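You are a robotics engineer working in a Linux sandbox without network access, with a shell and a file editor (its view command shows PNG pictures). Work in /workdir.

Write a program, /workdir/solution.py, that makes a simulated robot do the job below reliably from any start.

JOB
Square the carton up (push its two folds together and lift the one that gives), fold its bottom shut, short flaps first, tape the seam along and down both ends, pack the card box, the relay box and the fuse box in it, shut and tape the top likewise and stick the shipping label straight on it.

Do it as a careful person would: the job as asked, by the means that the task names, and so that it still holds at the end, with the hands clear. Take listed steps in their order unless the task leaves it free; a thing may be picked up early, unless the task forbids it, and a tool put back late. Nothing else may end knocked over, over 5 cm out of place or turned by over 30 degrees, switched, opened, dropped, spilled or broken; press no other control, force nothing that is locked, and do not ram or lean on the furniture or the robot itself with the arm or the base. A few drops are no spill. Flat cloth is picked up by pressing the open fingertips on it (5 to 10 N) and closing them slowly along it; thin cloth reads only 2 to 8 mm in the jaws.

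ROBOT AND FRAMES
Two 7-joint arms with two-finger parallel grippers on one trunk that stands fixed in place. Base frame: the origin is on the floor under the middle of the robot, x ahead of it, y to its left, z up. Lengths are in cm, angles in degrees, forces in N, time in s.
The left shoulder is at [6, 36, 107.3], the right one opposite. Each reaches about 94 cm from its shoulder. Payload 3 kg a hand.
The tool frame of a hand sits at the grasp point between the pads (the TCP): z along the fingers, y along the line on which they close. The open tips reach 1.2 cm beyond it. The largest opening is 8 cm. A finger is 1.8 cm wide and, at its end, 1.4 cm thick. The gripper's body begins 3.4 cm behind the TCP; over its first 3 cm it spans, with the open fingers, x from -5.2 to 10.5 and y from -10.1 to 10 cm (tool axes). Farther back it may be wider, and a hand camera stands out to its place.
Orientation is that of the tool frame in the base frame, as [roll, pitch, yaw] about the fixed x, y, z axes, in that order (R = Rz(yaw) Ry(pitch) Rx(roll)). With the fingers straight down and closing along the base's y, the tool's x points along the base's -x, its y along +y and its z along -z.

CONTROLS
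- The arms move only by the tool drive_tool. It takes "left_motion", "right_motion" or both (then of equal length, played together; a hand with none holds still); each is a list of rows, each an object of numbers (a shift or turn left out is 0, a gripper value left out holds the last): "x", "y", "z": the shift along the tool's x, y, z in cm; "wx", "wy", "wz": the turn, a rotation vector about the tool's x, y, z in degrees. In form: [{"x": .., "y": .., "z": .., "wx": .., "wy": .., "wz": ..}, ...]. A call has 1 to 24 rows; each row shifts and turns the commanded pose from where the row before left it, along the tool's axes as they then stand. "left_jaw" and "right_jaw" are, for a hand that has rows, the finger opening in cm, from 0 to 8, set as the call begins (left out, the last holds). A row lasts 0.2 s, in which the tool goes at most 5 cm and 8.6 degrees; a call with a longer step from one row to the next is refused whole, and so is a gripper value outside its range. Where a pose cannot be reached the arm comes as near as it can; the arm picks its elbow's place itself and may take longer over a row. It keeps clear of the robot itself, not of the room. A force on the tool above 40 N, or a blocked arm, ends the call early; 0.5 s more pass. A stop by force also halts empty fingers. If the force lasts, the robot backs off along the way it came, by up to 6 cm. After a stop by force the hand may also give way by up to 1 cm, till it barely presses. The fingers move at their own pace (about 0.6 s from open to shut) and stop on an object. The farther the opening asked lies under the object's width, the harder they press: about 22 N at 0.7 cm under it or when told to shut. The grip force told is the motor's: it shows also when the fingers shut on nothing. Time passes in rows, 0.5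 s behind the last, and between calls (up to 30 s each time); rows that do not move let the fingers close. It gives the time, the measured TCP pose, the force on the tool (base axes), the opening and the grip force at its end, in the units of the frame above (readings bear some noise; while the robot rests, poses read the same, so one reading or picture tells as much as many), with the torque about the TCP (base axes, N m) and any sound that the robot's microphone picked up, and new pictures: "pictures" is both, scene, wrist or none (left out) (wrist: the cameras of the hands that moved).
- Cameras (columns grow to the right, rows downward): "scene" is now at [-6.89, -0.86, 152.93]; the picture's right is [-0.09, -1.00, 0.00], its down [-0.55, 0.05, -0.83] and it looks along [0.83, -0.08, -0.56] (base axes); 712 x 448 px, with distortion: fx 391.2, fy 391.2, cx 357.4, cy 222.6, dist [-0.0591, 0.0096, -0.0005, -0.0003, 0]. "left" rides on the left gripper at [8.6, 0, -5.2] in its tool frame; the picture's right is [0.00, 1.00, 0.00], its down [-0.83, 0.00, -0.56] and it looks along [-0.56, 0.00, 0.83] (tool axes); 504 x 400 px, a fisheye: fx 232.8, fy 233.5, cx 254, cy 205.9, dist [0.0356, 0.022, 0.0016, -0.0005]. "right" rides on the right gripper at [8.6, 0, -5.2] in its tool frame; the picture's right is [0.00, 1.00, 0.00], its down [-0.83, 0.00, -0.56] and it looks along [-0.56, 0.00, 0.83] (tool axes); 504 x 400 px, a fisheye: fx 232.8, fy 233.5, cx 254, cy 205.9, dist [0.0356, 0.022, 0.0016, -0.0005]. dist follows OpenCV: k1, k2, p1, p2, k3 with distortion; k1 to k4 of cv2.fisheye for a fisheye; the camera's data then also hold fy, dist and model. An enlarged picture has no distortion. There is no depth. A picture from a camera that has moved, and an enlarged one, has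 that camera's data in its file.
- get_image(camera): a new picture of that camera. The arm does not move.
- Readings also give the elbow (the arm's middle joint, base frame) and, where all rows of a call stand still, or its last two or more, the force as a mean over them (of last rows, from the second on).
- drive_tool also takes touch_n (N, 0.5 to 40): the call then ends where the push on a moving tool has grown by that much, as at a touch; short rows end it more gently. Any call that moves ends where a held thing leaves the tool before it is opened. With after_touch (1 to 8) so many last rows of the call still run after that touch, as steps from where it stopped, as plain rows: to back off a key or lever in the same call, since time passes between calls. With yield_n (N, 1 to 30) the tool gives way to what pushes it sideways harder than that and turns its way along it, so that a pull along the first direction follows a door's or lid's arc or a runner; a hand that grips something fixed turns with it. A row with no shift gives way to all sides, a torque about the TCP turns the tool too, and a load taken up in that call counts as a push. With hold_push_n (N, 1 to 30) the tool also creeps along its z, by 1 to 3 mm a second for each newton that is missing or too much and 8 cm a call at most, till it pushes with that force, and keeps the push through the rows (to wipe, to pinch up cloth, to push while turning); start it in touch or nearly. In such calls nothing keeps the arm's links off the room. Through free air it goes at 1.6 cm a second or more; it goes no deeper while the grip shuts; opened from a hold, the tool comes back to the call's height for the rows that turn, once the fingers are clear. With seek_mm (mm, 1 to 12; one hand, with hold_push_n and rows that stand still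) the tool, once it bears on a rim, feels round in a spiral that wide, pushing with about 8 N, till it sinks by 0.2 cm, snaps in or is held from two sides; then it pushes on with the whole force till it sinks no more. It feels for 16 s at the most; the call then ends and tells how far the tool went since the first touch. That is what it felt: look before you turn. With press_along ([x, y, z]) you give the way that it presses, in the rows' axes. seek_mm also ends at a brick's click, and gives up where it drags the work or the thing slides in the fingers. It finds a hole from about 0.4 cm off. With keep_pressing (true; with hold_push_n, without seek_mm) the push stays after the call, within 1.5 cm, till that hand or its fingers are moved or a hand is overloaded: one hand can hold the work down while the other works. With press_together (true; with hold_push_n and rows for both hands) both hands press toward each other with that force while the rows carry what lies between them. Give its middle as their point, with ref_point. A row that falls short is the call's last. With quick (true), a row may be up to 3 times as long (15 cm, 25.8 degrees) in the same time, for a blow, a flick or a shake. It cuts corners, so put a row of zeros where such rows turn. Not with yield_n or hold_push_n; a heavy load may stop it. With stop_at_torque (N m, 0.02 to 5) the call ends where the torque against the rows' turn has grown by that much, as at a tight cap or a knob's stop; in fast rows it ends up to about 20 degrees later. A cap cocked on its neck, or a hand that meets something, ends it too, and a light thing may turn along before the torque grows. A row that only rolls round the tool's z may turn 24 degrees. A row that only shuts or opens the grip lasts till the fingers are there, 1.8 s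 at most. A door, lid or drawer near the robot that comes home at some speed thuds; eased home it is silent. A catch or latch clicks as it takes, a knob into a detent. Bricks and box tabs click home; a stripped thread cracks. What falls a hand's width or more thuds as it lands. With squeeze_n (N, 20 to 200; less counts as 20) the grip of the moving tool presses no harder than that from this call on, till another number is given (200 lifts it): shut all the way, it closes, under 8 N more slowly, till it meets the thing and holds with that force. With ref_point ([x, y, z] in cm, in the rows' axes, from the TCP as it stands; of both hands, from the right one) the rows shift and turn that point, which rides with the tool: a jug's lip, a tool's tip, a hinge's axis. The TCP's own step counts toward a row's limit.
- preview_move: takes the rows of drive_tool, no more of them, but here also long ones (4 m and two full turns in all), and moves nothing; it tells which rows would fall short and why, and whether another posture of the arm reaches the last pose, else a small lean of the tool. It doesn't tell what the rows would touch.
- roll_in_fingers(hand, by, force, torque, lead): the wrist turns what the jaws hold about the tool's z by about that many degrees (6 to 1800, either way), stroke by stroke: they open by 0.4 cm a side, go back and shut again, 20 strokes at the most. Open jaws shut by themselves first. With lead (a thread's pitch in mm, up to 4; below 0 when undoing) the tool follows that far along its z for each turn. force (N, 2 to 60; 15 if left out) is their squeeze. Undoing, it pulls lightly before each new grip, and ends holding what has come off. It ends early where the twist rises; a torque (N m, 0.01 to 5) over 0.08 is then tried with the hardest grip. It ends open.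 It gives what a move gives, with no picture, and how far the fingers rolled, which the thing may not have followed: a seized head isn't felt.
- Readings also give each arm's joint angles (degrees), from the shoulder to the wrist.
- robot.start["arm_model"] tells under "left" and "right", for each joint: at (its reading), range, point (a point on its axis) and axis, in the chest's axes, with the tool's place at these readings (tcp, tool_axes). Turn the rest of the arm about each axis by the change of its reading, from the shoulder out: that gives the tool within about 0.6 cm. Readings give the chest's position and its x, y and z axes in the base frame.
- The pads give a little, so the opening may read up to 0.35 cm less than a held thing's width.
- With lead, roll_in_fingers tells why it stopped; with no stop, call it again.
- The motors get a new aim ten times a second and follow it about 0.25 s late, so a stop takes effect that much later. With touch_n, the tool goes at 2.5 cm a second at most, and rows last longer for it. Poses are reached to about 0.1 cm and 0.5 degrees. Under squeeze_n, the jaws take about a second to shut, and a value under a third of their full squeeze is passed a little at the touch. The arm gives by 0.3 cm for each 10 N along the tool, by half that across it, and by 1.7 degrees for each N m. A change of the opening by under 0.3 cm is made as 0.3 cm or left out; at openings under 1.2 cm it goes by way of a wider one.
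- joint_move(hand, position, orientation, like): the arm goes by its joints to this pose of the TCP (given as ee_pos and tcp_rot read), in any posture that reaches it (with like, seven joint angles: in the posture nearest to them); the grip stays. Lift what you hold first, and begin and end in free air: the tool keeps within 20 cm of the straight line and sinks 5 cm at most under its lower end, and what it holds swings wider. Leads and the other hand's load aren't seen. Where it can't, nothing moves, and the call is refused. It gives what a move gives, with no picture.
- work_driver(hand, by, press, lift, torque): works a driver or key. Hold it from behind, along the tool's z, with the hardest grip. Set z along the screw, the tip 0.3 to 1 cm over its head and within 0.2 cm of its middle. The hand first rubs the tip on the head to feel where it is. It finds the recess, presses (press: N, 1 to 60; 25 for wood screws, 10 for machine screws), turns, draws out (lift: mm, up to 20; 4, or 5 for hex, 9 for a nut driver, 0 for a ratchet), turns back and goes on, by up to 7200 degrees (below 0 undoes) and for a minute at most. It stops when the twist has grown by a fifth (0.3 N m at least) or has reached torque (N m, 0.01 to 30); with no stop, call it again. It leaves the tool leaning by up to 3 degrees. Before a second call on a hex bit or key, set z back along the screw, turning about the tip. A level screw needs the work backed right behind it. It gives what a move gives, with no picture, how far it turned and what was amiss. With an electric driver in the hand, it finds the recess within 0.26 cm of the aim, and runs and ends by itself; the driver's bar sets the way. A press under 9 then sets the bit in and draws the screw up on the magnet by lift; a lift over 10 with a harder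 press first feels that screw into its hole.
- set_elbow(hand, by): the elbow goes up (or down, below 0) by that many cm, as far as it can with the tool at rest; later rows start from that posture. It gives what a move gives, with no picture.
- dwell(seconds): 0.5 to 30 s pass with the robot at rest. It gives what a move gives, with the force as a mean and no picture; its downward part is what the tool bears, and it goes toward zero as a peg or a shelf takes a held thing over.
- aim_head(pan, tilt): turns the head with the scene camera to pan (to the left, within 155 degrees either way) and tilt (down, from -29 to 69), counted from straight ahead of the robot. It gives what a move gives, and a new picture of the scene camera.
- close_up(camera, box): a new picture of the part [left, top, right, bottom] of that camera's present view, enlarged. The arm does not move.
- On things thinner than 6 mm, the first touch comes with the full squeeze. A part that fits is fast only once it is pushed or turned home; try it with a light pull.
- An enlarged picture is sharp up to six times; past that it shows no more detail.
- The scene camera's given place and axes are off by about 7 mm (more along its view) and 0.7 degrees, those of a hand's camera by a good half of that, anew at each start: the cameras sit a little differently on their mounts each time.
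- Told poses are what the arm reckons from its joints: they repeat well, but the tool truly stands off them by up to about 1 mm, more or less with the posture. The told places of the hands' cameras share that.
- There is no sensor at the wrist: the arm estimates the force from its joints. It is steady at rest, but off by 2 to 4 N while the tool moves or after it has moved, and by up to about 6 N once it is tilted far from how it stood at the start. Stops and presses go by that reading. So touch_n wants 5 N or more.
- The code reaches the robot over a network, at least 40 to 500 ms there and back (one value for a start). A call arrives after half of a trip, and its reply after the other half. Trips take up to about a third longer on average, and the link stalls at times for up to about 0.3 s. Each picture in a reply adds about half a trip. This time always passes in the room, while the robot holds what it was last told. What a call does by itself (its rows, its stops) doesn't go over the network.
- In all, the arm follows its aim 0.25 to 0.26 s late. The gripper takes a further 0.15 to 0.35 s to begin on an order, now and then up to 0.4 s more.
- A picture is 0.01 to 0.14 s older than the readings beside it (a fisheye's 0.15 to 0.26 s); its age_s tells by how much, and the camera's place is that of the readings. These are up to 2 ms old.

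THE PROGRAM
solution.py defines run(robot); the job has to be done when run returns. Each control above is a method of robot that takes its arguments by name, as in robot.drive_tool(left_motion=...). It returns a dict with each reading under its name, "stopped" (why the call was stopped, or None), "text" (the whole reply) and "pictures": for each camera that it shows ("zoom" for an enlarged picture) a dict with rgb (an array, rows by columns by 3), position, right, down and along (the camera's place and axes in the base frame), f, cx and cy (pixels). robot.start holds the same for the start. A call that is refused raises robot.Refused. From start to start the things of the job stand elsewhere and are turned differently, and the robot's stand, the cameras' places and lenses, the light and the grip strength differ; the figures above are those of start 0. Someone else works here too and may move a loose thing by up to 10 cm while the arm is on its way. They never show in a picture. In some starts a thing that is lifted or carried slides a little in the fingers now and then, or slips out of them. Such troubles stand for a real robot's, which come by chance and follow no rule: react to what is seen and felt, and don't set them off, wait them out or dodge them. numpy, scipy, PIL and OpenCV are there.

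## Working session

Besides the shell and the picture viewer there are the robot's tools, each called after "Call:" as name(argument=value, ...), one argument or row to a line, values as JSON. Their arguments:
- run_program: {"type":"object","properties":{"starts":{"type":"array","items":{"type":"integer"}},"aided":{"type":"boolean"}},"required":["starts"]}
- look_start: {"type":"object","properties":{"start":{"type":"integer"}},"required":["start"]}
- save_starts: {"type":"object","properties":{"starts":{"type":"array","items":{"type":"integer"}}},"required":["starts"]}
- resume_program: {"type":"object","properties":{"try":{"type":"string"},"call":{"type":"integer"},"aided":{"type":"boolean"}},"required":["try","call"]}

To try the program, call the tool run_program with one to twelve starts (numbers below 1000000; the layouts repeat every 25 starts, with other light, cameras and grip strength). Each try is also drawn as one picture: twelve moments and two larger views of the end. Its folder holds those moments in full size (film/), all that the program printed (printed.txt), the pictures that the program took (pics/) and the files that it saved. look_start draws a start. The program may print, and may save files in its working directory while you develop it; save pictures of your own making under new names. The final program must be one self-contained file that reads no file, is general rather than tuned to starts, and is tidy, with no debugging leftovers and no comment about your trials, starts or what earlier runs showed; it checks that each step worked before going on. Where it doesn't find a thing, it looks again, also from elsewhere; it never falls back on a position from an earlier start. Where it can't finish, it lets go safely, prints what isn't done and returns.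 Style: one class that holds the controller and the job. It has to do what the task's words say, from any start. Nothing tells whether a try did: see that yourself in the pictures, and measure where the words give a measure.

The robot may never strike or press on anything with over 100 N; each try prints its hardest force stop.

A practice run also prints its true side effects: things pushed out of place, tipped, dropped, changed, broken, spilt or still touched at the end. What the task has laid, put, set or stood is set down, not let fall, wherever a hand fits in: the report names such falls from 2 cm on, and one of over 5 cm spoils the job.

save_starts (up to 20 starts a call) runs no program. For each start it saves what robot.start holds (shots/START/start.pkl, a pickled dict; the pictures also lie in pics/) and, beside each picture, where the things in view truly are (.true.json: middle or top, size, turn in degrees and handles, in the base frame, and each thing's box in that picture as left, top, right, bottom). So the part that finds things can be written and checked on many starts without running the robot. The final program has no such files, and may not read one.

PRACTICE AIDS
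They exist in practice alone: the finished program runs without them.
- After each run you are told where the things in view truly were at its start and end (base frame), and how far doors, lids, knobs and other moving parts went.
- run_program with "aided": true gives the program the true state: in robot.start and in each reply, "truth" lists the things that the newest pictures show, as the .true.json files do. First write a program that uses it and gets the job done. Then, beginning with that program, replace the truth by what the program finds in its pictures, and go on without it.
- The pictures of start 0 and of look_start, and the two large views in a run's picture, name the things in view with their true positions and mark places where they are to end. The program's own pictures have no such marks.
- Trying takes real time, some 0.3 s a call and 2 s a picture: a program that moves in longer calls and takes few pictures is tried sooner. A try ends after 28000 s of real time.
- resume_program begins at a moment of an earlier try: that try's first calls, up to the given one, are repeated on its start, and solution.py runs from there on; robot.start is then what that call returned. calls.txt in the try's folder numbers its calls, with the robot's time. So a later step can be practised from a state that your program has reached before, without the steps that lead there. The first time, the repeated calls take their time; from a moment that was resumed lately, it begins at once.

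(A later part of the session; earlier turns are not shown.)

```bash
cd /workdir && cat src/h_gun.py src/h_tape.py
```

```text
    # ------------------------------------------------------------ handling the gun

    def close_on_gun(self, grasp, slack=0.5):
        """Goes the last bit to a grasp and closes the hand on a part that is at most slack wider than the handle."""
        if not (self.move({RIGHT: [grasp]}, step=1, touch=10) and self.clasp(RIGHT, 'gun', 2.2, slack=slack)):
            self.grip(RIGHT, min(6 + slack, 8))
            raise RuntimeError('the gun is not in the hand')

    def leave_gun(self):
        self.release(RIGHT, 3)
        self.move({RIGHT: [backed(self.aim[RIGHT], 11)]}, step=2, loose=True)

    def grip_gun(self, grasp):
        gun = self.approach('gun', {RIGHT: (grasp[0] + (-4, 0, 11), grasp[1])}, 5)
        self.move({RIGHT: [raised(grasp, 4)]}, gun, step=2)
        self.close_on_gun(within(gun, grasp))

    def slide_gun(self, goal):
        self.grip_gun(on_handle(-10))
        self.move({RIGHT: [on_handle(-10)]}, goal, step=0.7, turn=3)
        self.things['gun'] = goal
        self.leave_gun()

    def slide_gun_home(self):
        self.find('gun')
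        if (abs(self.things['gun'] - self.gun_home) > (1.5, 1.5, 10)).any():
            self.slide_gun(self.gun_home)
            self.find('gun')

    def fit_gun(self, views, place, axes, roll):
        """Fits the gun to the views, from a guess that is first rolled about its length. Returns its share too."""
        def shapes(trial):
            return list(zip(gun_parts(place + trial[:3], turned(axes, trial[3:])), ('red', 'orange')))

        hub, axes = place + axes @ ROLL, turned(axes, roll * unit(ROLL - HANDLE))
        place = hub - axes @ ROLL
        for reaches in ((2, 1.2), (1.2, 0.6, 0.3)):
            hidden = np.vstack([self.bulk('gun'), *gun_parts(place, axes)[3:]])
            fit, share = refine(views, self.mounts, shapes, np.zeros(6), (1, 1, 1, 20, 8, 8), reaches, hidden)
            place, axes = place + fit[:3], turned(axes, fit[3:])
        return place, axes, share

    def spot_gun(self):
        """The place and axes of the gun, however it lies."""
        low, high = vec(self.front - 3, -88, TABLE), vec(100, -10, TABLE + 26)
        self.find('carton')
        views = [self.zoom(list(itertools.product(*zip(low, high))))]
        for spots, wider, enough in zip(GUN_LOOKOUTS, (0, 24), (0.72, 0.55)):
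            views += [self.look_from(RIGHT, spot) for spot in spots]
            guess = guess_gun(views, self.mounts, low, high + (0, wider, 0))
            fits = [self.fit_gun(views, *guess, roll) for roll in (0, 35, -35)]
            place, axes, share = max(fits, key=lambda fit: fit[2])
            if share > enough:
                return place, axes
        raise RuntimeError('the gun is not to be seen')

    def plan_gun_grasp(self, place, axes, carton):
        """The part by which the gun is best taken with the carton at that pose, and the grasp's numbers. Or None.

        A gun that has to be lifted over the carton is taken near its middle, or it would swing down.
        """
        gun, table = np.vstack(gun_parts(place, axes)[:4]), cuboid((80, -30, TABLE - 2), (40, 70, 2))
        others = np.vstack([self.bulk('gun', 'carton'), self.carton(carton), [table]])
        for part in sorted(GUN_OPENINGS, key=self.missed.count):
            for option in gun_grasp_options(axes, part):
                way = [backed(gun_grasp(place, axes, *option), by) for by in (0, 3, 6, 10)]
                balanced = place[1] < carton[1] or abs(option[0][0]) < 5
                if balanced and way[0][1][2, 2] < -0.55 and all(reachable(RIGHT, pose, 1.02) for pose in way):
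                    hand = np.vstack([hand_parts(pose, GUN_OPENINGS[part]) for pose in way])
                    forearm = forearm_parts(RIGHT, way[0])
                    if gap(hand, others) > 0.3 and gap(hand, gun) > 0.05 and gap(forearm, others) > 0:
                        return part, option
        return None

    def swept(self, goal):
        """The room that the carton and the arms take up while it is slid to the goal."""
        stations = np.linspace(self.things['carton'], goal, 6)
        poses = [(hand, within(station, clamping(hand, self.rim, -4))) for station in stations for hand in HANDS]
        arms = [np.vstack([hand_parts(pose, 7), forearm_parts(hand, pose)]) for hand, pose in poses]
        return np.vstack(arms + [self.carton(station) for station in stations[2:]])

    def in_the_way(self, goal):
        """The boxes that bar the carton's way to the goal, and the test of a place for them that doesn't."""
        def clear(name, pose):
            return gap(self.solid(name, pose), lane) > 0.3

        lane = self.swept(goal)
        return [name for name in BOXES if name in self.things and not clear(name, self.things[name])], clear

    def plan_room(self, place, axes):
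        """Where the carton can go to leave more room at the gun, and whether it is clamped from above. Or None.

        Boxes are moved out of its way only if that gives a better grasp of the gun.
        """
        carton, choices = self.things['carton'], []
        fixed = np.vstack([self.solid('label', self.things['label']), *gun_parts(place, axes)])
        for y in (18, 13, 8, 3, -2, -7, -12, 23):
            goal = vec(self.front + 7.5, self.bench[1] + y, 14)
            plan = gap(self.swept(goal), fixed) > 0.3 and self.plan_gun_grasp(place, axes, goal)
            if plan:
                (part, (*_, lean)), (boxes, clear) = plan, self.in_the_way(goal)
                if all(self.plan_shift([name], clear) for name in boxes):
                    choices.append(((part == 'roller') * (1 + abs(lean)), len(boxes), len(choices), goal))
        if choices:
            goal = min(choices)[-1]
            return (goal, False) if np.hypot(*(goal - carton)[:2]) > 2.5 else None
        for goal in (moved(carton, 0, y) for y in (9, 7, 5, 3)):
            free = goal[1] < self.bench[1] + 11 and gap(self.carton(goal), self.bulk('carton', 'gun')) > 0.3
            if free and place[1] < carton[1] + 5:
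                return goal, True
        return None

    def grasp_gun(self, grasp, opening):
        self.reach(RIGHT, backed(grasp, 10), opening)
        self.close_on_gun(grasp, opening - 2.6)

    def drag_gun(self, place, axes, part, option):
        """Drags the gun to the rack, or lifts it there if the carton is in between.

        Held squarely by the handle, it is also turned toward the robot, and tipped off its edge toward its plate.
        """
        def on_rack(gun, up):
            z = TABLE - skeleton(np.vstack(gun_parts(0 * UP, gun)))[:, 2].min()
            return gun_grasp(vec(*self.rack[:2], z + up), gun, *option[:-1])

        grasp, (*_, flip, side, lean), turns = gun_grasp(place, axes, *option), option, [axes]
        self.missed.append(part)
        self.grasp_gun(grasp, GUN_OPENINGS[part])
        self.missed.clear()
        if part == 'handle' and not lean:
            yaw = wrap(math.degrees(math.atan2(axes[1, 0], axes[0, 0])) + flip - 50) + 50 - flip
            resting = ry(-math.degrees(math.asin(axes[2, 0])) * abs(sin(side))) @ rx(-side)
            turns += [rz(turn) @ resting for turn in np.linspace(yaw, self.rack[2], 6)]
            turns += [rz(self.rack[2]) @ rx(tip * sin(side)) @ resting for tip in (20, 40)]
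        lifted = place[1] > self.things['carton'][1]
        height = self.rim + 13 - TABLE if lifted else 1.5
        way = [raised(grasp, height)] + [on_rack(turn, height) for turn in turns]
        try:
            self.move({RIGHT: way}, step=1.5, turn=5, loose=True)
        except RuntimeError:
            if not lifted:      # it is slipping, and best left where it lies
                self.grip(RIGHT, 8)
            raise
        self.lift(RIGHT, -height, step=0.7, touch=10, loose=True)
        self.leave_gun()

    def flip_gun(self, place, axes):
        """Lifts the upturned gun by the handle's end till it hangs, turns it round and lays it down."""
        self.grasp_gun(gun_grasp(place, axes, vec(-13.3, HANDLE[1], 0), 0.7, 0, 0, 0, 180), 8)
        self.grip(RIGHT, 0, 25)
        self.move({RIGHT: [(vec(2, 0, TABLE + 31), rz(yaw) @ DOWN) for yaw in (0, 90, 180)]}, self.rack, 2, 6)
        arc = [(vec(15 - 29 * sin(a), 0, TABLE + 29 * cos(a)), ry(a / 2 - 45) @ rz(180) @ DOWN)
               for a in range(0, 85, 12)]
        self.move({RIGHT: arc}, self.rack, 1.5, 5)
        self.leave_gun()

    def retrieve_gun(self):
        """Lays the fallen gun out again, one move at a time. If the hand has no room, the carton is moved aside."""
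        for _ in range(8):
            place, axes = self.spot_gun()
            clear = axes[0, 0] > 0.8 and place[0] > self.front + 10 and place[1] < -53
            if clear and axes[2, 2] > 0.97:
                self.things['gun'] = vec(*place[:2], math.degrees(math.asin(axes[1, 0])))
                return
            plan = self.plan_gun_grasp(place, axes, self.things['carton'])
            room = (not plan or plan[0] in ('roller', *self.missed)) and self.plan_room(place, axes)
            if clear and axes[2, 2] < -0.9:
                self.flip_gun(place, axes)
            elif room:
                self.shift(*self.in_the_way(room[0]))
                self.park()
                self.slide_carton(*room)
            elif plan:
                self.drag_gun(place, axes, *plan)
            else:
                break
        raise RuntimeError('the gun cannot be laid out again')

    # ------------------------------------------------------------ taping

    def sealed(self):
        """Whether tape shows on both sides of the seam, all along the top and down the near wall."""
        self.find('carton')
        way = [(x, 0.2) for x in np.linspace(11, -11.5, 10)] + [(-HALF_L - BOARD, z) for z in (-1, -2.3, -3.6)]
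        points = np.array([[within(self.things['carton'], (vec(x, y, self.rim + z), DOWN))[0] for x, z in way]
                           for y in (-5, -0.8, 0.8, 5)])
        r, _, b = np.moveaxis(colours_at(self.zoom(points.reshape(-1, 3)), self.mounts, points), -1, 0)
        warmth = (r - b) / (r + b + 0.15)
        return (warmth[1:3] > np.median(warmth[::3]) + 0.11).all()

    def tape(self):
        """Fetches the gun, tapes the seam and lays the gun back."""
        if self.sealed():
            return
        if (abs(self.things['carton'] - self.bench) > (1, 2.5, 4.5)).any():
            self.slide_carton(self.bench)
        self.find('gun')
        for _ in range(3):
            handle = within(self.things['gun'], on_handle())
            excess = 70 * (stretch(RIGHT, handle) - 0.99)
            if excess > 0.7:
                self.slide_gun(self.things['gun'] - excess * unit(from_shoulder(RIGHT, handle[0]) * (1, 1, 0)))
        self.grip_gun(on_handle())
        try:
            self.lay_tape()
        finally:
            if self.holds(RIGHT):
                self.lay_gun_back()
        if not self.sealed():
            raise RuntimeError('the tape does not cover the seam')

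    def lay_gun_back(self):
        """Draws the gun off the carton to the side, which parts the tape, and lays it where it was."""
        (place, axes), gun = self.aim[RIGHT], self.things['gun']
        if place[1] > self.bench[1] - 8:
            rise, upright = TABLE + 7.8 + LEG - self.rim, axes[2, 0] > 0.7
            shifts = ((0, 0, 8), (-8, -20, 12)) if upright else ((-2, 0, 0), (-2, -14, rise), (8, -20, rise))
            self.move({RIGHT: [(place + rz(self.things['carton'][2]) @ shift, axes) for shift in shifts]}, step=1.8)
        self.move({RIGHT: [raised(on_handle(), 10), raised(on_handle(), 3)]}, gun, step=3, turn=6)
        self.move({RIGHT: [on_handle()]}, gun, step=0.7, touch=10)
        self.leave_gun()

    def gun_sag(self):
        """How far the gun has slid through the fingers, and how far its roller hangs to the right."""
        def shapes(trial):
            sagged = gun @ ry(trial[2])
            return [(gun_parts(place + gun @ (trial[0], 0, trial[1]) - sagged @ HANDLE, sagged)[0], 'red')]

        place, axes = self.pose(RIGHT)
        gun = axes @ HOLD.T
        view = self.zoom(skeleton(grown(shapes(np.zeros(3))[0][0], 2)))
        (along, out, tilt), share = refine([view], self.mounts, shapes, np.zeros(3), (1, 0.5, 5), (1.5, 0.6, 0.3),
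                                           grown(hand_parts((place, axes), 2.2), 0.3))
        return (max(along + 0.2, 0), out - (ROLLER - HANDLE)[0] * sin(tilt)) if share > 0.5 else (0, 0)

    def lay_tape(self):
        """Rolls the tape up the far wall, along the seam and down the near wall. The left hand holds the carton."""
        def roll(*stations, twist=0, step=0.8):
            self.heard = ''
            self.move({RIGHT: [taping(x, top + z, lean, twist, slid) for x, z, lean in stations]}, lane, step, 4)

        def steer(left):
            nonlocal slid, lane
            slid, right = self.gun_sag()
            lane = moved(carton, 0, left + right)

        def astride(z):
            return tip_at(vec(-7.7, 0, top + z), rz(-35) @ ry(-32) @ DOWN, 0.9)

        def aside(z):
            return tip_at(vec(min(71 - carton[0], 4), 5.8, top + z), leaning(LEFT, 35), 0.9)

        top, end, slid = self.rim + 0.2, HALF_L + BOARD + 1.2, 0.0
        carton = lane = self.approach('carton', {LEFT: astride(9)}, 8)
        if (abs(carton - self.bench) > (2.5, 4, 8)).any():
            raise RuntimeError('the carton has been moved')
        self.move({LEFT: [astride(-0.4)]}, carton, step=1)
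        round_carton = [within(moved(carton, 0, y), taping(x, top - LEG, lean))
                        for x, y, lean in ((8, -22, 35), (end + 1.8, -14, 0), (end + 1.8, 0, 0))]
        self.move({RIGHT: [raised(self.aim[RIGHT], 6.5)] + round_carton}, step=2.5)
        steer(0.3)
        roll((end + 0.8, -LEG, -1))
        # The tape is heard to unwind when it takes. If it doesn't, the roller is set on afresh.
        for z, twist in ((-LEG, 4), (-1.5, 6)):
            for left in (0.3, 0.3, 0.9, -0.3, 0.3):
                roll((end, z, -1), twist=twist, step=0.5)
                if 'rip' in self.heard:
                    break
                roll((end + 0.8, z, -1))
                steer(left)
                roll((end + 0.8, z, -1))
                twist = 7
            else:
                raise RuntimeError('the tape does not take')
        roll((end, -0.7, -1), twist=twist)
        roll((end + 0.3, -0.7, 0))
        steer(0.1)
        roll((end + 0.2, 1, 0), (end - 1, 2.2, 0), (end - 2.7, 2.2, 0))
        sunk = self.press({RIGHT: -UP}, lambda _, depth: taping(end - 2.7, top + 2 - depth, 0, 0, slid), lane, 9, 2.5)
        slid += 1.1 - sunk
        roll((end - 2.1, 0.9, 0), (2.5, 0.9, 0))
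        self.angles = vec(90, 90, 90, 90, 90)
        self.move({LEFT: [astride(4), (vec(-7, 12, top + 8), rz(-55) @ ry(-32) @ DOWN), aside(5)]}, carton)
        self.move({LEFT: [aside(-0.5)]}, carton, step=1, jaws=6)
        roll((-4, 0.9, 0), (2 - end, 0.9, 10))
        rearing = [(1.5 - end, 1.6, lean) for lean in range(15, 91, 15)]
        roll(*rearing, (-end - 0.4, 1, 97), (-end - 0.4, -1, 97), step=2)
        inward = self.press({RIGHT: vec(1, 0, 0)}, lambda _, depth: taping(depth - end - 0.4, top - 1, 97, 0, slid),
                            lane, 8, 2.5, slack=4)
        roll((inward - end - 0.4, -LEG, 97), step=0.5)
```

```bash
cd /workdir && cat src/i_pack.py src/j_label.py; cat dev/hook.py; cat dev/x_drops.py
```

```text
    # ------------------------------------------------------------ packing

    def turn_over(self):
        """Takes the carton by its long walls and rolls it upright."""
        def held(hand, inward, x=2.5, z=TABLE + 12, roll=-180):
            return sideways(hand, vec(x, 0, z), roll, HALF_W + BOARD - inward, 8)

        if self.rim == BOTTOM_RIM:
            carton = self.hands_beside(held, 7, 2.5)
            inward = self.hoist(held, carton)
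            self.together(lambda hand: [held(hand, inward, z=TABLE + 21)], frame=carton, step=2)
            self.together(lambda hand: [held(hand, inward, -2.5, TABLE + 22, roll) for roll in range(-180, 1, 15)],
                          frame=self.bench, step=2, turn=6)
            self.set_down(lambda hand, depth: held(hand, depth, -2.5, TABLE + 7, 0), inward, self.bench)
            self.things['carton'], self.rim, self.angles = self.bench, TOP_RIM, vec(90, 0, 0, 0, 0)
        self.find('carton')

    def spread_flaps(self):
        """Bends the long top flaps outward, to make room for the hand."""
        def hooked(hand, y, z, tilt):
            return beside(hand, 0, y, TOP_RIM + z, tilt)

        carton = self.approach('carton', {hand: hooked(hand, 14, 17, 20) for hand in HANDS}, 4)
        for way in (((6.5, 11.7, 15), (6.5, 6.2, 15), (10, 6.2, 10), (13, 4.7, 10), (14.5, 1.7, 10), (14.5, 0, 10)),
                    ((14.5, 5, 10), (16, 14, 10))):
            self.together(lambda hand: [hooked(hand, *station) for station in way], frame=carton, step=2)
        self.expect(-45, 0, -45, 0)

    def packing_grasp(self, name, pose):
        """The grasp and the opening with which the right hand can take a box at this pose to the carton, or None."""
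        for flip in (0, 180):
            grasp = vec(0, 0, TABLE + self.size(name)[2] - 0.7), rz(flip) @ DOWN @ ry(16)
            opening = self.free_opening(RIGHT, name, pose, grasp, 0.5)
            if opening:
                return grasp, opening
        return None

    def pack(self, name, x, roll, floor):
        """Sets a box crosswise on the floor height. The hand fills the carton's length, so it rolls to reach x."""
        def inside(up):
            z = floor + (height - 0.7) * cos(roll) + width / 2 * sin(roll) + up
            return vec(x, 0, z), ry(roll) @ rz(90) @ DOWN @ ry(16)

        for _ in range(4):
            self.shift([name], self.packing_grasp)
            self.park(LEFT)
            grasp, opening = self.packing_grasp(name, self.things[name])
            if self.take(RIGHT, name, grasp, opening):
                break
        else:
            raise RuntimeError(f'the {name} does not come into the hand')
        carton, (_, width, height) = self.things['carton'], self.size(name)
        self.move({RIGHT: [raised(self.aim[RIGHT], 24), within(carton, inside(24))]}, step=2.5, turn=6)
        if self.move({RIGHT: [inside(1.5)]}, carton, step=1.5, touch=8):
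            self.move({RIGHT: [inside(0.2)]}, carton, step=0.5, touch=8)
        if self.aim[RIGHT][0][2] > inside(4.2)[0][2]:
            self.move({RIGHT: [inside(24)]}, carton, step=2)
            self.carry(RIGHT, name, grasp, self.things[name], (24,))
            self.find('carton')
            raise RuntimeError(f'the {name} catches on something')
        self.release(RIGHT, 1.1)
        del self.things[name]
        self.move({RIGHT: [inside(5)]}, carton, step=1.5)

    def fell_in(self, name):
        """Whether a box that has slipped shows inside the open carton."""
        self.find('carton')
        carton = self.things['carton']
        view = self.look_from(RIGHT, (carton[0] + 8.6, carton[1], 100, 0))
        floor = (floor_plan((-11, -7.5), (45, 31), 0.5) + 3 * UP) @ rz(carton[2]).T + carton * (1, 1, 0)
        area = 0.25 * (likeness(colours_at(view, self.mounts, floor), COLOURS[name]) > 0.5).sum()
        return area > BOXES[name][0] * BOXES[name][1] / 2

    def pack_boxes(self):
        """Packs the card box and pushes it to the near end, then stacks the other two in the middle."""
        def pushing(x, z):
            return vec(x, 0, TABLE + z), ry(4) @ rz(90) @ DOWN @ ry(16)

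        if 'card box' in self.things:
            self.pack('card box', -2.8, 20, TABLE + 0.7)
            self.move({RIGHT: [pushing(0.9, 9), pushing(0.9, 3.5)]}, self.things['carton'], step=1.5, jaws=0)
            self.grip(RIGHT, 8)
            self.move({RIGHT: [pushing(-1.1, 3.5), pushing(-0.6, 3.5)]}, self.things['carton'], step=0.7)
            self.lift(RIGHT, 24)
        floor = TABLE + 0.4
        for name, x in (('relay box', -0.8), ('fuse box', -1.1)):
            if name in self.things:
                self.pack(name, x, 8, floor)
                self.lift(RIGHT, 20)
            floor += self.size(name)[2]
        self.expect(-45, 0, -45, 0)

    # ------------------------------------------------------------ closing

    def fold_top_short_flaps(self):
        """Folds both short flaps in by opening the jaws, and on down as far as the boxes allow."""
        def fork(hand, up):
            return beside(hand, -SIDE[hand] * (HALF_L + 2.3), 0, TOP_RIM + up, 18)

        carton = self.approach('carton', {hand: fork(hand, 14) for hand in (RIGHT, LEFT)}, 0)
        self.together(lambda hand: [fork(hand, 6.2)], frame=carton, step=1.5)
        for jaws in (2, 3.5, 5, 6.5, 8):
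            self.together(lambda hand: [fork(hand, 6.2)], frame=carton, jaws=jaws)
        self.together(lambda hand: [fork(hand, -2.1)], frame=carton, step=1)
        self.together(lambda hand: [fork(hand, 14)], frame=carton, step=1.5)
        self.expect(-45, 65, -45, 65)

    def fold_top_long_flaps(self):
        """The right hand holds the short flaps flat till the left long flap lies on them, then folds the other."""
        def pushing(hand, angles):
            tilt, x = (np.interp(angles[0], (30, 90), (60, 50)), -5) if hand == LEFT else (50, 2)
            return [on_flap(hand, TOP_RIM, angle, tilt, x, np.interp(angle, (-20, 60), (7, 5))) for angle in angles]

        def at(hand, *stations):
            return [beside(hand, -5 if hand == LEFT else 0, y, TOP_RIM + z, tilt) for y, z, tilt in stations]

        carton = self.approach('carton', {RIGHT: at(RIGHT, (1.5, 14, 15))[0], LEFT: at(LEFT, (24, 14, 40))[0]}, 8)
        self.move({RIGHT: at(RIGHT, (1.5, -1, 15))}, carton, step=1)
        self.move({LEFT: at(LEFT, (18, 3.7, 60))}, carton, step=2, jaws=6)
        self.move({LEFT: pushing(LEFT, range(-55, 36, 15))}, carton, step=1)
        self.move({LEFT: pushing(LEFT, range(60, 76, 15))}, carton, step=1)
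        self.move({RIGHT: at(RIGHT, (2.5, 5.7, 15), (6, 13.7, 20), (22, 13.7, 35), (18, 3.7, 50))}, carton, step=2)
        self.move({LEFT: pushing(LEFT, [96])}, carton, step=1)
        self.move({RIGHT: pushing(RIGHT, range(-54, 97, 15))}, carton, step=1)
        self.together(lambda hand: pushing(hand, range(81, 5, -15)), frame=carton, step=1.5)
        self.expect(45, 90, 45, 90)

    # ------------------------------------------------------------ labelling

    def take_label(self, heading):
        """Pinches the corner that juts out of the feeder."""
        def pinch(z, pitch=32, back=0.0):
            return pinching(heading, TABLE + FEEDER[2] + 0.5 + z, pitch, back)

        label = self.approach('label', {LEFT: pinch(8, back=5)}, 2.5)
        self.move({LEFT: [pinch(0, back=4)]}, label, step=2)
        if not self.move({LEFT: [pinch(0)]}, label, step=1, touch=10):
            raise RuntimeError('something is in the way of the label')
        self.grip(LEFT, 0)
        self.move({LEFT: [pinch(3, 28, 0.3), pinch(12, 24, 2)]}, label, step=1)

    def label_error(self, spot, slope):
        """How far the label is off the spot (x, y, yaw), when it slopes down to the carton's top by so much."""
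        def shapes(trial):
            axes = rz(trial[2]) @ ry(trial[3]) @ rx(trial[4])
            middle = vec(*trial[:2], TOP_RIM + 0.2 + 7.5 * sin(slope))
            return [(placed(sheet_parts(LABEL, vec(0, 0, 0), 0), middle, axes), 'white')]

        guess, hand = (*spot, slope, slope), hand_parts(self.pose(LEFT), 0)
        view = self.zoom(skeleton(grown(shapes(guess)[0][0], 3)))
        pose, share = refine([view], self.mounts, shapes, guess, (3, 3, 15, 4, 4), (2.5, 1, 0.4), grown(hand, 0.4))
        if share < 0.5:
            raise RuntimeError('the label is not on the carton')
        return vec(*((pose[:3] - spot) @ rz(spot[2]))[:2], pose[2] - spot[2])

    def lay_label(self):
        """Lays the label straight on the left flap, tacks it with the right hand and lets go."""
        def pinch(z, back=0.0):
            return pinching(heading, TOP_RIM + 0.2 + z, 24, back)

        label, heading = self.things['label'], max(-60, -72 - self.things['label'][2])
        on_feeder = self.opening(LEFT) > 0.5 or self.settle('label', [self.zoom(skeleton(feeder_parts(label)))], label)
        if on_feeder:
            self.take_label(heading)
        self.glance('carton')
        frame = spot = moved(self.things['carton'], 0, 4.2)
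        if on_feeder:
            self.move({LEFT: [pinch(10)]}, frame, step=2.5)
        else:
            self.reach(LEFT, within(frame, pinch(10)))
        for tries_left in (3, 2, 1, 0):
            self.move({LEFT: [pinch(6), pinch(2.5)]}, frame, step=1)
            error = self.label_error(spot, 10)
            if (abs(error) < (0.8, 0.3, 1.2)).all() or not tries_left:
                break
            self.lift(LEFT, 3.5, step=1)
            frame = moved(frame, *-error)
        self.reach(RIGHT, within(spot, dab(4.2, -2.5, 5, 25)), 0)
        self.press({RIGHT: -UP}, lambda _, depth: dab(4.2, -2.5, 0.8 - depth, 25), spot, 8, 2)
        self.move({LEFT: [pinch(2.8)] * 3}, frame, jaws=1.3)
        self.move({LEFT: [pinch(2.8, 4)]}, frame, step=0.6)

    def press_label(self):
        """Presses the label down all over, and checks that it lies straight."""
        spot = moved(self.things['carton'], 0, 4.2)
        self.park(LEFT)
        self.reach(RIGHT, within(spot, dab(1.6, -2.7, 3)), 5)
        for x, y in itertools.product((1.6, -1.6), (-2.7, 0, 2.7)):
            self.move({RIGHT: [raised(self.aim[RIGHT], 1.2), within(spot, dab(x, y, 1))]}, step=2)
            self.move({RIGHT: [dab(x, y, -1)]}, spot, step=0.25, touch=12)
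        self.find('carton')
        if (abs(self.label_error(moved(self.things['carton'], 0, 4.2), 0)) > (3, 1, 5)).any():
            raise RuntimeError('the label is not straight')


# ================= dev hook
AT = {}
import copy, pickle, base64, zlib, time, traceback, sys
np.set_printoptions(precision=2, suppress=True, linewidth=200)
_refine, _search = refine, search
say = print; OUT = None
def print(*a, **k):
    global OUT
    OUT = OUT or open('dev.txt', 'w'); say(*a, file=OUT, flush=True)
    if EXP is not None or LOUD or str(a[0]).startswith(('FAILED', 'Not done', 'Trouble', 'The ', 'SLID', 'WHERE', 'DRIFT')): say(*a)
LOUD = False; WATCH = False
def refine(views, *a, **k):
    r = _refine(views, *a, **k); f = sys._getframe(1)
    print('   fit', f.f_locals.get('name', f.f_code.co_name), '+'.join(v['camera'][0] for v in views), r[0][-4:] if len(r[0]) > 8 else r[0].round(1), '%.2f' % r[1], DEV.err(f.f_locals.get('name'), r[0]))
    mounts = a[0](r[0]) if callable(a[0]) else a[0]; hidden = a[5] if len(a) > 5 else ()
    for j, v in enumerate(views):
        im = np.ascontiguousarray(v['rgb'][..., ::-1])
        for parts, colour in a[1](r[0]):
            eye, axes = eye_of(v, mounts); number, place, axis = edge_points(parts, 0.5); pts = points_of(parts, number, place)
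            nrm = unit(np.cross(parts[number, :, axis], pts - eye)); A, B = (pierced(parts, eye, pts + sd * 0.01 * nrm) for sd in (1, -1))
            for P, col in ((pts[A != B], (0, 0, 255)), (points_of(parts, *outline(v, mounts, parts, colour, 0.3, hidden)[:2]), (0, 255, 0))):
                for u, w in zip(*pixels(v, mounts, P)): cv2.circle(im, (int(np.clip(u, -9, 9999)), int(np.clip(w, -9, 9999))), 1, col, -1)
        cv2.imwrite('fit%03d_%d.jpg' % (DEV.calls, j), im)
    return r
def search(*a, **k):
    r = _search(*a, **k); print('   search', r[0], '%.2f' % r[1]); return r
class Dev(Packer):
    calls = 0; T = {}
    held = {}
    def moment(self, hand): return vec(*self.reading[hand + '_moment'])
    def let_go(self):
        e = sys.exc_info()[2] or None
        self.call('get_image', camera='scene'); print('   at trouble', self.flaps()); super().let_go()
    def watch(self, r):
        for h in HANDS:
            if not self.holds(h): self.held.pop(h, None); continue
            p, R = self.pose(h)
            for t in r.get('truth') or []:
                if t['name'] in (*BOXES, 'red tape gun') and np.linalg.norm(vec(*t['centre']) - p) < (10 if 'gun' in t['name'] else 5.5):
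                    rel = (vec(*t['centre']) - p) @ R; old = self.held.setdefault(h, rel)
                    if np.linalg.norm(rel - old) > 0.45: print('   slid #%d' % self.calls, t['name'], (rel - old).round(1), [f.name + str(f.lineno) for f in traceback.extract_stack()[-6:-3]]); self.held[h] = rel
    def call(self, control, **a):
        if WATCH and control == 'drive_tool' and (any(self.holds(h) for h in HANDS) or a.get('squeeze_n') == 20) and sys._getframe(2).f_code.co_name != 'press': a['pictures'] = 'scene'
        try: r = super().call(control, **a)
        except self.robot.Refused as e:
            print('REFUSED', control, e); raise
        self.calls += 1; AT[self.calls] = copy.deepcopy({k: self.__dict__[k] for k in self.__dict__ if k not in ('robot', 'reading', 'head', 'heard')})
        if control == 'joint_move': AT[self.calls]['aim'][a['hand']] = self.pose(a['hand'])
        for t in r.get('truth') or []: self.T[t['name']] = t
        if control == 'drive_tool': self.watch(r)
        f = sys._getframe(1); chain = []
        while f:
            if f.f_locals.get('self') is self and f.f_code.co_name not in ('move', 'together', 'work', 'call', '<lambda>', '<genexpr>'): chain.append('%s:%d' % (f.f_code.co_name, f.f_lineno))
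            f = f.f_back
        lines = [l[:230] for l in r['text'].split('\n') if any(k in l for k in ('out of reach', 'leant', 'heard', 'would meet', 'stopped in', 'left the'))]
        if control in ('drive_tool', 'joint_move'):
            hs = [h for h in HANDS if h + '_motion' in a or a.get('hand') == h]
            LOG.write('%d %s %s %s\n' % (self.calls, control[0], '<'.join(chain[:3]), ' | '.join('%s %s F%s M%s w%.2f q%s' % (h[0], self.pose(h)[0].round(1), self.force(h).round(0), r[h + '_moment'], self.opening(h), np.round(r[h + '_joint angles']).astype(int)) for h in hs)) + ''.join('      > %s\n' % l for l in lines)); LOG.flush()
        if r['stopped'] or any('heard' not in l for l in lines): print('  #%d' % self.calls, '<'.join(chain[:2]), r['stopped'] and r['stopped'][:110] or lines)
        return r
    def err(self, name, p):
        t = self.T.get({'gun': 'red tape gun', 'label': 'shipping label'}.get(name, name))
        if not t or len(p) not in (3, 8): return ''
        p = p[:3]
        c, yaw = vec(*t['centre']), t['yaw'] + 90 * (name == 'label')
        if name == 'carton':
            if not self.rim: yaw += 90
            else:
                c = c + 8.67 * min((rz(yaw + 90)[:, 0], rz(yaw - 90)[:, 0]), key=lambda d: np.hypot(*(c + 8.67 * d - p)[:2]))
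        return 'err %s' % vec(*(p - c)[:2], wrap(p[2] - yaw, 180)).round(1)
    def show(self, tag='', cam='scene'):
        self.T.clear(); self.call('get_image', camera=cam); t = self.T.get('carton', {})
        print(tag, ' | '.join('%s F%s' % (self.pose(h)[0].round(1), self.force(h).round(0)) for h in HANDS), self.flaps(), t.get('centre'), t.get('yaw'))
    def flaps(self):
        return ' '.join('%s=%.0f' % (''.join(w[0] for w in n.split()[1:3]), t['now']) for n, t in sorted(self.T.items(), key=lambda i: i[0].split()[-2:]) if 'now' in t)
    def work(self):
        first = 0
        if STATE:
            state = pickle.loads(zlib.decompress(base64.b64decode(STATE))); first = state.pop('stage')
            if 'form' in state:
                f = state.pop('form'); state['rim'], state['angles'] = (None, vec(f[1], 0, 0, 0, 0)) if len(f) == 2 else (f[1], vec(90, *f[2]))
            self.__dict__.update(state); self.things = dict(self.things)
        for i, (what, step) in list(enumerate(self.steps()))[first:LAST] if EXP is None else [(first, ('exp', lambda: EXP(self)))]:
            t0 = time.time()
            def traced(step=step):
                try: step()
                except RuntimeError as e:
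                    print('   raised #%d' % self.calls, [(f.name, f.lineno) for f in traceback.extract_tb(e.__traceback__)][-5:]); raise
            try:
                if EXP is not None: step()
                elif not self.perform(traced): raise RuntimeError('given up')
            except Exception as e:
                print('FAILED', what, repr(e)[:200], [(f.name, f.lineno) for f in traceback.extract_tb(e.__traceback__)][-4:]); self.call('get_image', camera='scene'); print(self.flaps()); return
            print('== %d %s: call %d t %.0f real %.0f' % (i, what, self.calls, self.reading.get('clock', 0), time.time() - t0), self.flaps())
            self.done = i + 1; state = {k: v for k, v in self.__dict__.items() if k not in ('robot', 'reading')}
            state.update(stage=i + 1, head={k: (v[..., :0] if k == 'rgb' else v) for k, v in self.head.items() if k != 'image'})
            pickle.dump(state, open('state%d.pkl' % (i + 1), 'wb'))
def run(robot):
    global DEV, LOG
    LOG = open('log.txt', 'w'); DEV = Dev(robot); DEV.work(); say('end at stage', DEV.__dict__.get('done'))
    pickle.dump((AT, {k: (v[..., :0] if k == 'rgb' else v) for k, v in DEV.head.items() if k != 'image'}), open('at.pkl', 'wb'))
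EXP = None
_likeness = likeness
def likeness(rgb, colour):
    r = _likeness(rgb, colour); f = sys._getframe(1)
    if f.f_code.co_name == 'expect': print('   flap', f.f_locals['there'], r.size, '%.2f' % np.nanmean(r))
    return r
def _gun(self):
    self.T.clear(); self.call('get_image', camera='scene'); t = self.T.get('red tape gun')
    p, R = self.pose(RIGHT); G = R @ (ry(-19.7) @ DOWN).T
    if t: print('   gun centre off', (vec(*t['centre']) - p) @ G + HANDLE, 'handle', (vec(*t['handles'][0]) - p) @ G + HANDLE - (-9.35, -1.68, 0))
Dev.gun = _gun
def lab(self, s):
    self.T.clear(); self.call('get_image', camera='scene'); t = self.T.get('shipping label', {})
    c = self.things['carton']; p = vec(*t.get('centre', (0, 0, 0))); loc = (p - (*c[:2], 0)) @ rz(c[2])
    print(s, loc.round(1), 'yaw', round(wrap(t.get('yaw', 0) + 90 - c[2], 180), 1), 'tilt', t.get('tilt'), t.get('foot_top_z'), self.force(LEFT).round(0), self.force(RIGHT).round(0), self.opening(LEFT), self.heard); self.heard = ''
    if t: self.zoom([p + (8, 8, 3), p - (8, 8, 3), p + (8, -8, 0), p + (-8, 8, 0)])
def _where(self, tag=''):
    heard = self.heard
    self.call('get_image', camera='scene'); t = self.T.get('red tape gun')
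    if not t: return
    ce, ha = vec(*t['centre']), vec(*t['handles'][0]); p, R = self.pose(RIGHT); G = R @ HOLD.T
    u = ce - ha - G[:, 1] * ((ce - ha) @ G[:, 1]); roller = ce + unit(u) * 14.15 - 5.05 * G[:, 1]
    w = 'bottom' if self.rim == BOTTOM_RIM else 'top'
    a, b = (vec(*self.T['carton %s %s flap' % (k, w)]['centre']) for k in ('front', 'back'))
    yaw = wrap(self.T['carton']['yaw'], 180)
    print('WHERE', tag, 'roller', ((roller - (a + b) / 2) @ rz(yaw)).round(2), 'true drift %.2f' % -((roller - p) @ G[:, 2] + 0.2), self.force(RIGHT).round(1), heard.count('rip'), 'snap' in heard); self.heard = heard
Dev.where = _where

# ---- drop tests: lets the gun fall at random moments of its carrying moves
import random as _random
_call = Dev.call; BUDGET = {}; RES = []; RNG = None
def _drop_call(self, control, **a):
    global RNG
    RNG = RNG or _random.Random(int(abs(self.robot.start['left_ee_pos'][0] * 1000 + self.robot.start['right_ee_pos'][1] * 7777)) + SEED)
    if control == 'drive_tool' and 'right_motion' in a and self.load == 'gun' and self.holds(RIGHT):
        f = sys._getframe(2); rows = a['right_motion']; kind = None; name = f.f_code.co_name
        if name == 'lay_tape': kind = 'out' if sys._getframe(1).f_locals['first'] == 0 else 'side'
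        elif name == 'lay_gun_back' and len(rows) > 12 and 'touch_n' not in a and sys._getframe(1).f_locals['turn'] == 6: kind = 'back'
        elif name == 'roll' and f.f_locals['stations'][0][0] > 12 and f.f_locals['stations'][0][1] < 0 and RNG.random() < 0.4: kind = 'far'
        key = (kind, self.rim)
        if kind and BUDGET.setdefault(key, PLAN[kind]()) > 0:
            BUDGET[key] -= 1
            k = RNG.randint(*{'far': (1, 1), 'out': (6, len(rows) - 1), 'side': (1, max(len(rows) - 1, 1)), 'back': (len(rows) * 2 // 3, len(rows) - 1)}[kind])
            _call(self, control, **dict(a, right_motion=rows[:k]))
            _call(self, control, right_motion=(rows[k:k + 4] if kind != 'far' else []) + [{}] * 3, right_jaw=RNG.choice((2.8, 3.4, 4.5)))
            _call(self, control, right_motion=[{}] * 6, right_jaw=8.0)
            self.aim[RIGHT] = self.pose(RIGHT); print('DROP', kind, 'row', k, 'of', len(rows), 'call', self.calls); RES.append([kind, None])
            raise RuntimeError('test drop')
    return _call(self, control, **a)
Dev.call = _drop_call
_spot, _plan, _retrieve = Packer.spot_gun, Packer.plan_gun_grasp, Packer.retrieve
def spot(self):
    p, A = _spot(self); t = self.T.get('red tape gun', {})
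    print('  spot #%d' % self.calls, p.round(1), Rotation.from_matrix(A).as_euler('xyz', degrees=True).round(0), 'true', t.get('centre'), 'carton', self.things['carton'].round(0)); return p, A
def plan(self, p, A, carton):
    r = _plan(self, p, A, carton)
    if r and carton is self.things['carton']: part, o = r; print('  option', part, o and (float(o[0][0]), *o[3:], o[1], o[2]))
    return r
_slide = Packer.slide_carton
def slide(self, goal, from_above=False):
    print('  slide', goal.round(0), from_above); _slide(self, goal, from_above)
Packer.slide_carton = slide
def retrieve(self, name):
    t0 = self.reading['clock']; _retrieve(self, name); print('RETRIEVED', name, '%.0f s' % (self.reading['clock'] - t0))
    if RES and name == 'gun': RES[-1][1] = True
def perform(self, step):
    for _ in range(14):
        if self.attempt(step): return True
        lost = self.load
        if lost and not any(self.attempt(self.retrieve, lost) for _ in range(6)): break
    return False
Packer.spot_gun, Packer.plan_gun_grasp, Packer.retrieve, Packer.perform = spot, plan, retrieve, perform
_print = print
def print(*a, **k):
    global OUT
    if str(a[0]).startswith('Trouble'): OUT = OUT or open('dev.txt', 'w'); say(*a, file=OUT, flush=True)
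    else: _print(*a)
_run = run
def run(robot):
    try: _run(robot)
    finally: say('drops', len(RES), 'recovered', sum(bool(r[1]) for r in RES))
PLAN = {'out': lambda: 0, 'side': lambda: 0, 'back': lambda: 0, 'far': lambda: 1}
```

```bash
cd /workdir && ls runs/138_start16 runs/138_start16/pics | head -80; cat runs/138_start16/dev.txt | head -80; cat dev/seq.py; cat dev/log.sh
```

```text
runs/138_start16:
at.pkl
calls.txt
dev.txt
film
film.png
fit023_0.jpg
fit023_1.jpg
fit023_2.jpg
fit023_3.jpg
fit023_4.jpg
fit023_5.jpg
fit024_0.jpg
fit025_0.jpg
fit026_0.jpg
fit027_0.jpg
fit028_0.jpg
fit029_0.jpg
fit033_0.jpg
fit041_0.jpg
fit046_0.jpg
fit054_0.jpg
fit063_0.jpg
fit063_1.jpg
fit082_0.jpg
fit082_1.jpg
fit101_0.jpg
fit109_0.jpg
fit109_1.jpg
fit127_0.jpg
fit135_0.jpg
fit135_1.jpg
fit143_0.jpg
fit148_0.jpg
fit156_0.jpg
fit164_0.jpg
fit164_1.jpg
fit179_0.jpg
fit179_1.jpg
fit194_0.jpg
fit194_1.jpg
fit209_0.jpg
fit209_1.jpg
fit224_0.jpg
fit224_1.jpg
fit239_0.jpg
fit239_1.jpg
fit254_0.jpg
fit254_1.jpg
fit269_0.jpg
fit269_1.jpg
fit284_0.jpg
fit284_1.jpg
fit299_0.jpg
fit299_1.jpg
fit314_0.jpg
fit314_1.jpg
fit329_0.jpg
fit329_1.jpg
fit344_0.jpg
fit344_1.jpg
fit359_0.jpg
fit359_1.jpg
log.txt
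pics
printed.txt
solution.py
state1.pkl
state2.pkl
state3.pkl
state4.pkl
state5.pkl

runs/138_start16/pics:
000_left.json
000_left.png
000_right.json
000_right.png
000_scene.json
000_scene.png
   search [ 69.2 -27.   10. ] 0.82
   search [ 69.6 -27.   10. ] 0.83
   fit calibrate r+r+r+l+l+l [ -0.21  69.67 -26.99   8.06] 0.99 
   fit calibrate s [-0.1  0.4  0.5 -0.2  0.7  0.2] 1.00 
   search [88.8 -2.4  0. ] 0.77
   fit label s [88.8 -2.7  0.7] 1.00 err [ 0.2  0.  -0.3]
   search [ 86.4 -65.6  20. ] 0.80
   fit gun s [ 86.4 -65.6  24.3] 0.97 err [-0.1  0.   0.3]
   search [67.8 18.4 90. ] 0.81
   fit fuse box s [67.8 18.5 85.1] 1.00 err [0.3 0.2 0.1]
   search [ 85.   20.4 150. ] 0.65
   fit relay box s [ 85.1  20.4 153. ] 0.81 err [ 0.3  0.2 -0. ]
   search [ 69.4   1.6 310. ] 0.65
   fit card box s [ 69.4   1.6 310.4] 1.00 err [ 0.1 -0.   0.4]
== 0 find the things: call 29 t 37 real 43 bw=178 lb=0 fb=0 bb=0 rb=-0 lw=2 bt=0 ft=0 lt=0
   fit card box l [ 69.2   1.7 310.1] 0.81 err [-0.1  0.1  0.1]
  #37 _drop_call:1946<carry:1041 stopped in row 2 (left hand): the force on the tool changed by as much as was asked; the commanded pose now li
   fit card box l [ 69.   28.6 360.1] 0.86 err [0.1 0.1 0.1]
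   fit fuse box l [67.5 18.3 85. ] 1.00 err [0. 0. 0.]
  #50 _drop_call:1946<carry:1041 stopped in row 2 (left hand): the force on the tool changed by as much as was asked; the commanded pose now li
   fit fuse box l [76.4 13.6 89.7] 1.00 err [ 0.   0.1 -0.3]
   fit carton l+r [ 69.7 -27.1   7.8] 1.00 err [ 0.  -0.1 -0.2]
   fit carton l+r [ 67.3 -16.1   1.3] 0.99 err [ 0.  -0.   0.3]
  #93 _drop_call:1946<square_up:1138 stopped in row 11 (right hand): the force on the tool changed by as much as was asked; the commanded pose now 
   fit square_up s [ 67.6 -16.6   1.3  76.2] 0.99 
== 1 square the carton up: call 101 t 165 real 151 bw=104 lb=0 fb=0 bb=0 rb=-0 lw=76 rw=76 bt=0 ft=0 lt=0 rt=-0
   fit carton l+r [ 67.5 -16.6   1.2] 1.00 err [-0.  -0.   0.2]
   fit carton s [ 70.6 -20.   88.7  91.8   0.9   1.2   0.   -0.5] 0.97 err [ 0.1  0.2 -0.3]
== 2 stand it upside down: call 127 t 211 real 56 bw=89 lb=0 fb=0 bb=0 rb=-0 lw=91 rw=91 bt=-1 ft=1 lt=0 rt=-0
   fit carton l+r [ 70.4 -20.   89.1  90.9  -0.   -0.5   0.1  -1.2] 0.75 err [-0.   0.3  0.1]
   fit carton s [ 70.6 -20.1  89.1  90.    0.6  90.   -0.3  90. ] 0.97 err [ 0.1 -0.2 -0.9]
   flap False 120 0.00
== 3 fold the short bottom flaps: call 144 t 242 real 31 bw=90 lb=91 fb=0 bb=0 rb=83 lw=90 rw=90 bt=0 ft=0 lt=0 rt=-0
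   fit carton r [ 70.4 -19.9  89.7  89.4  -0.5  90.    1.4  83.4] 0.95 err [-0.1  0.  -0.3]
   fit carton s [ 68.3 -20.1  -9.5  91.9   0.3  91.    0.6  90. ] 0.86 err [ 0.4 -0.1  0.5]
== 4 turn the carton lengthwise: call 156 t 262 real 27 bw=88 lb=90 fb=0 bb=0 rb=83 lw=92 rw=92 bt=-1 ft=0 lt=0 rt=-0
   fit carton l+r [ 68.3 -20.1  -9.7  92.1   0.7  90.   -1.2  90. ] 1.00 err [ 0.4 -0.1  0.3]
  #165 _drop_call:1946<fold_long_flaps:1247 stopped in row 16 (right hand): the force on the tool passed its limit at 55 N (the readings are from after th
   raised #165 [('traced', 1880), ('fold_long_flaps', 1247), ('together', 678), ('move', 674)]
Trouble: stopped in row 16 (right hand): the force on the tool passed its limit at 55 N (the readings are from after the stop); the commanded pose is now the measured one
   at trouble bw=90 lb=90 fb=22 bb=27 rb=84 lw=90 rw=90 bt=1 ft=1 lt=0 rt=-0
   fit carton l+r [ 68.4 -20.2  -9.6  90.2   9.9  90.    8.6  90. ] 0.91 err [-0.   0.  -0.6]
  #180 _drop_call:1946<fold_long_flaps:1247 stopped in row 16 (right hand): the force on the tool passed its limit at 56 N (the readings are from after th
   raised #180 [('traced', 1880), ('fold_long_flaps', 1247), ('together', 678), ('move', 674)]
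Trouble: stopped in row 16 (right hand): the force on the tool passed its limit at 56 N (the readings are from after the stop); the commanded pose is now the measured one
   at trouble bw=90 lb=90 fb=20 bb=27 rb=84 lw=90 rw=90 bt=2 ft=0 lt=0 rt=-0
   fit carton l+r [ 68.4 -20.4  -9.7  89.7  11.1  90.    8.7  90. ] 0.88 err [-0.1 -0.  -0.7]
  #195 _drop_call:1946<fold_long_flaps:1247 stopped in row 16 (left hand): the force on the tool passed its limit at 51 N (the readings are from after the
   raised #195 [('traced', 1880), ('fold_long_flaps', 1247), ('together', 678), ('move', 674)]
Trouble: stopped in row 16 (left hand): the force on the tool passed its limit at 51 N (the readings are from after the stop); the commanded pose is now the measured one
   at trouble bw=90 lb=90 fb=26 bb=29 rb=85 lw=90 rw=90 bt=1 ft=1 lt=0 rt=-0
   fit carton l+r [ 68.4 -20.5  -9.7  89.6  14.6  90.   14.3  90. ] 0.97 err [-0.  -0.   0.3]
  #210 _drop_call:1946<fold_long_flaps:1247 stopped in row 16 (right hand): the force on the tool passed its limit at 54 N (the readings are from after th
   raised #210 [('traced', 1880), ('fold_long_flaps', 1247), ('together', 678), ('move', 674)]
Trouble: stopped in row 16 (right hand): the force on the tool passed its limit at 54 N (the readings are from after the stop); the commanded pose is now the measured one
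   at trouble bw=90 lb=90 fb=23 bb=26 rb=84 lw=90 rw=90 bt=2 ft=1 lt=0 rt=-0
   fit carton l+r [ 68.6 -20.5 -10.1  90.   15.1  90.   14.1  90. ] 0.95 err [ 0.1 -0.  -0.1]
  #225 _drop_call:1946<fold_long_flaps:1247 stopped in row 16 (left hand): the force on the tool passed its limit at 56 N (the readings are from after the
   raised #225 [('traced', 1880), ('fold_long_flaps', 1247), ('together', 678), ('move', 674)]
Trouble: stopped in row 16 (left hand): the force on the tool passed its limit at 56 N (the readings are from after the stop); the commanded pose is now the measured one
   at trouble bw=90 lb=90 fb=24 bb=25 rb=84 lw=90 rw=90 bt=2 ft=1 lt=0 rt=-0
   fit carton l+r [ 68.6 -20.6 -10.4  90.   14.8  90.   14.5  90. ] 0.92 err [-0.  -0.  -0.4]
  #240 _drop_call:1946<fold_long_flaps:1247 stopped in row 16 (left hand): the force on the tool passed its limit at 61 N (the readings are from after the
   raised #240 [('traced', 1880), ('fold_long_flaps', 1247), ('together', 678), ('move', 674)]
Trouble: stopped in row 16 (left hand): the force on the tool passed its limit at 61 N (the readings are from after the stop); the commanded pose is now the measured one
   at trouble bw=90 lb=90 fb=23 bb=27 rb=84 lw=90 rw=90 bt=2 ft=1 lt=0 rt=-0
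   fit carton l+r [ 68.6 -20.6 -10.2  90.   14.9  90.   14.2  90. ] 0.93 err [ 0.  -0.  -0.2]
  #255 _drop_call:1946<fold_long_flaps:1247 stopped in row 16 (right hand): the force on the tool passed its limit at 46 N (the readings are from after th
   raised #255 [('traced', 1880), ('fold_long_flaps', 1247), ('together', 678), ('move', 674)]
Trouble: stopped in row 16 (right hand): the force on the tool passed its limit at 46 N (the readings are from after the stop); the commanded pose is now the measured one
   at trouble bw=90 lb=90 fb=24 bb=26 rb=84 lw=90 rw=90 bt=0 ft=1 lt=0 rt=-0
   fit carton l+r [ 68.7 -20.6 -10.3  90.   14.6  90.   14.5  90. ] 0.88 err [ 0.   0.1 -0.3]
  #270 _drop_call:1946<fold_long_flaps:1247 stopped in row 16 (right hand): the force on the tool passed its limit at 63 N (the readings are from after th
   raised #270 [('traced', 1880), ('fold_long_flaps', 1247), ('together', 678), ('move', 674)]
Trouble: stopped in row 16 (right hand): the force on the tool passed its limit at 63 N (the readings are from after the stop); the commanded pose is now the measured one
   at trouble bw=90 lb=90 fb=22 bb=27 rb=84 lw=90 rw=90 bt=1 ft=2 lt=0 rt=-0
   fit carton l+r [ 68.7 -20.6 -10.3  89.9  14.6  90.   14.5  90. ] 0.87 err [-0.   0.  -0.3]
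  #285 _drop_call:1946<fold_long_flaps:1247 stopped in row 16 (left hand): the force on the tool passed its limit at 45 N (the readings are from after the
   raised #285 [('traced', 1880), ('fold_long_flaps', 1247), ('together', 678), ('move', 674)]
Trouble: stopped in row 16 (left hand): the force on the tool passed its limit at 45 N (the readings are from after the stop); the commanded pose is now the measured one
# seq.py RUN_start from to [kinds] [width]: sheet of the program's pictures
from PIL import Image, ImageDraw; import glob,sys
d=glob.glob(f'/workdir/runs/{sys.argv[1]}*')[0]; a,b=int(sys.argv[2]),int(sys.argv[3]); kinds=sys.argv[4].split(',') if len(sys.argv)>4 else ['zoom','right']; w=int(sys.argv[5]) if len(sys.argv)>5 else 300
fs=[f for f in sorted(glob.glob(d+'/pics/*.png')) if a<=int(f.split('/')[-1][:3])<=b and any(k in f.split('/')[-1] for k in kinds)]
cols=1500//w; h=w*4//5; W=Image.new('RGB',(cols*w,h*((len(fs)+cols-1)//cols)))
for k,f in enumerate(fs):
    i=Image.open(f); i.thumbnail((w,h),Image.LANCZOS); ImageDraw.Draw(i).text((4,4),f.split('/')[-1][:-4],fill='yellow'); W.paste(i,(k%cols*w,k//cols*h))
W.save('/workdir/pics/s.png'); print(len(fs))
#!/bin/bash
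# log.sh RUN from to
d=$(ls -d /workdir/runs/$1* | head -1); awk -v a=$2 -v b=$3 '/^[0-9]/{n=$1} n>=a&&n<=b' $d/log.txt | sed -e 's/  */ /g; s/\[ /[/g; s/ \]/]/g; s/\. / /g; s/\.\]/]/g; s/<[a-z_]*:[0-9]*<[a-z_]*:[0-9]* / /' | cut -c1-${4:-200}
```

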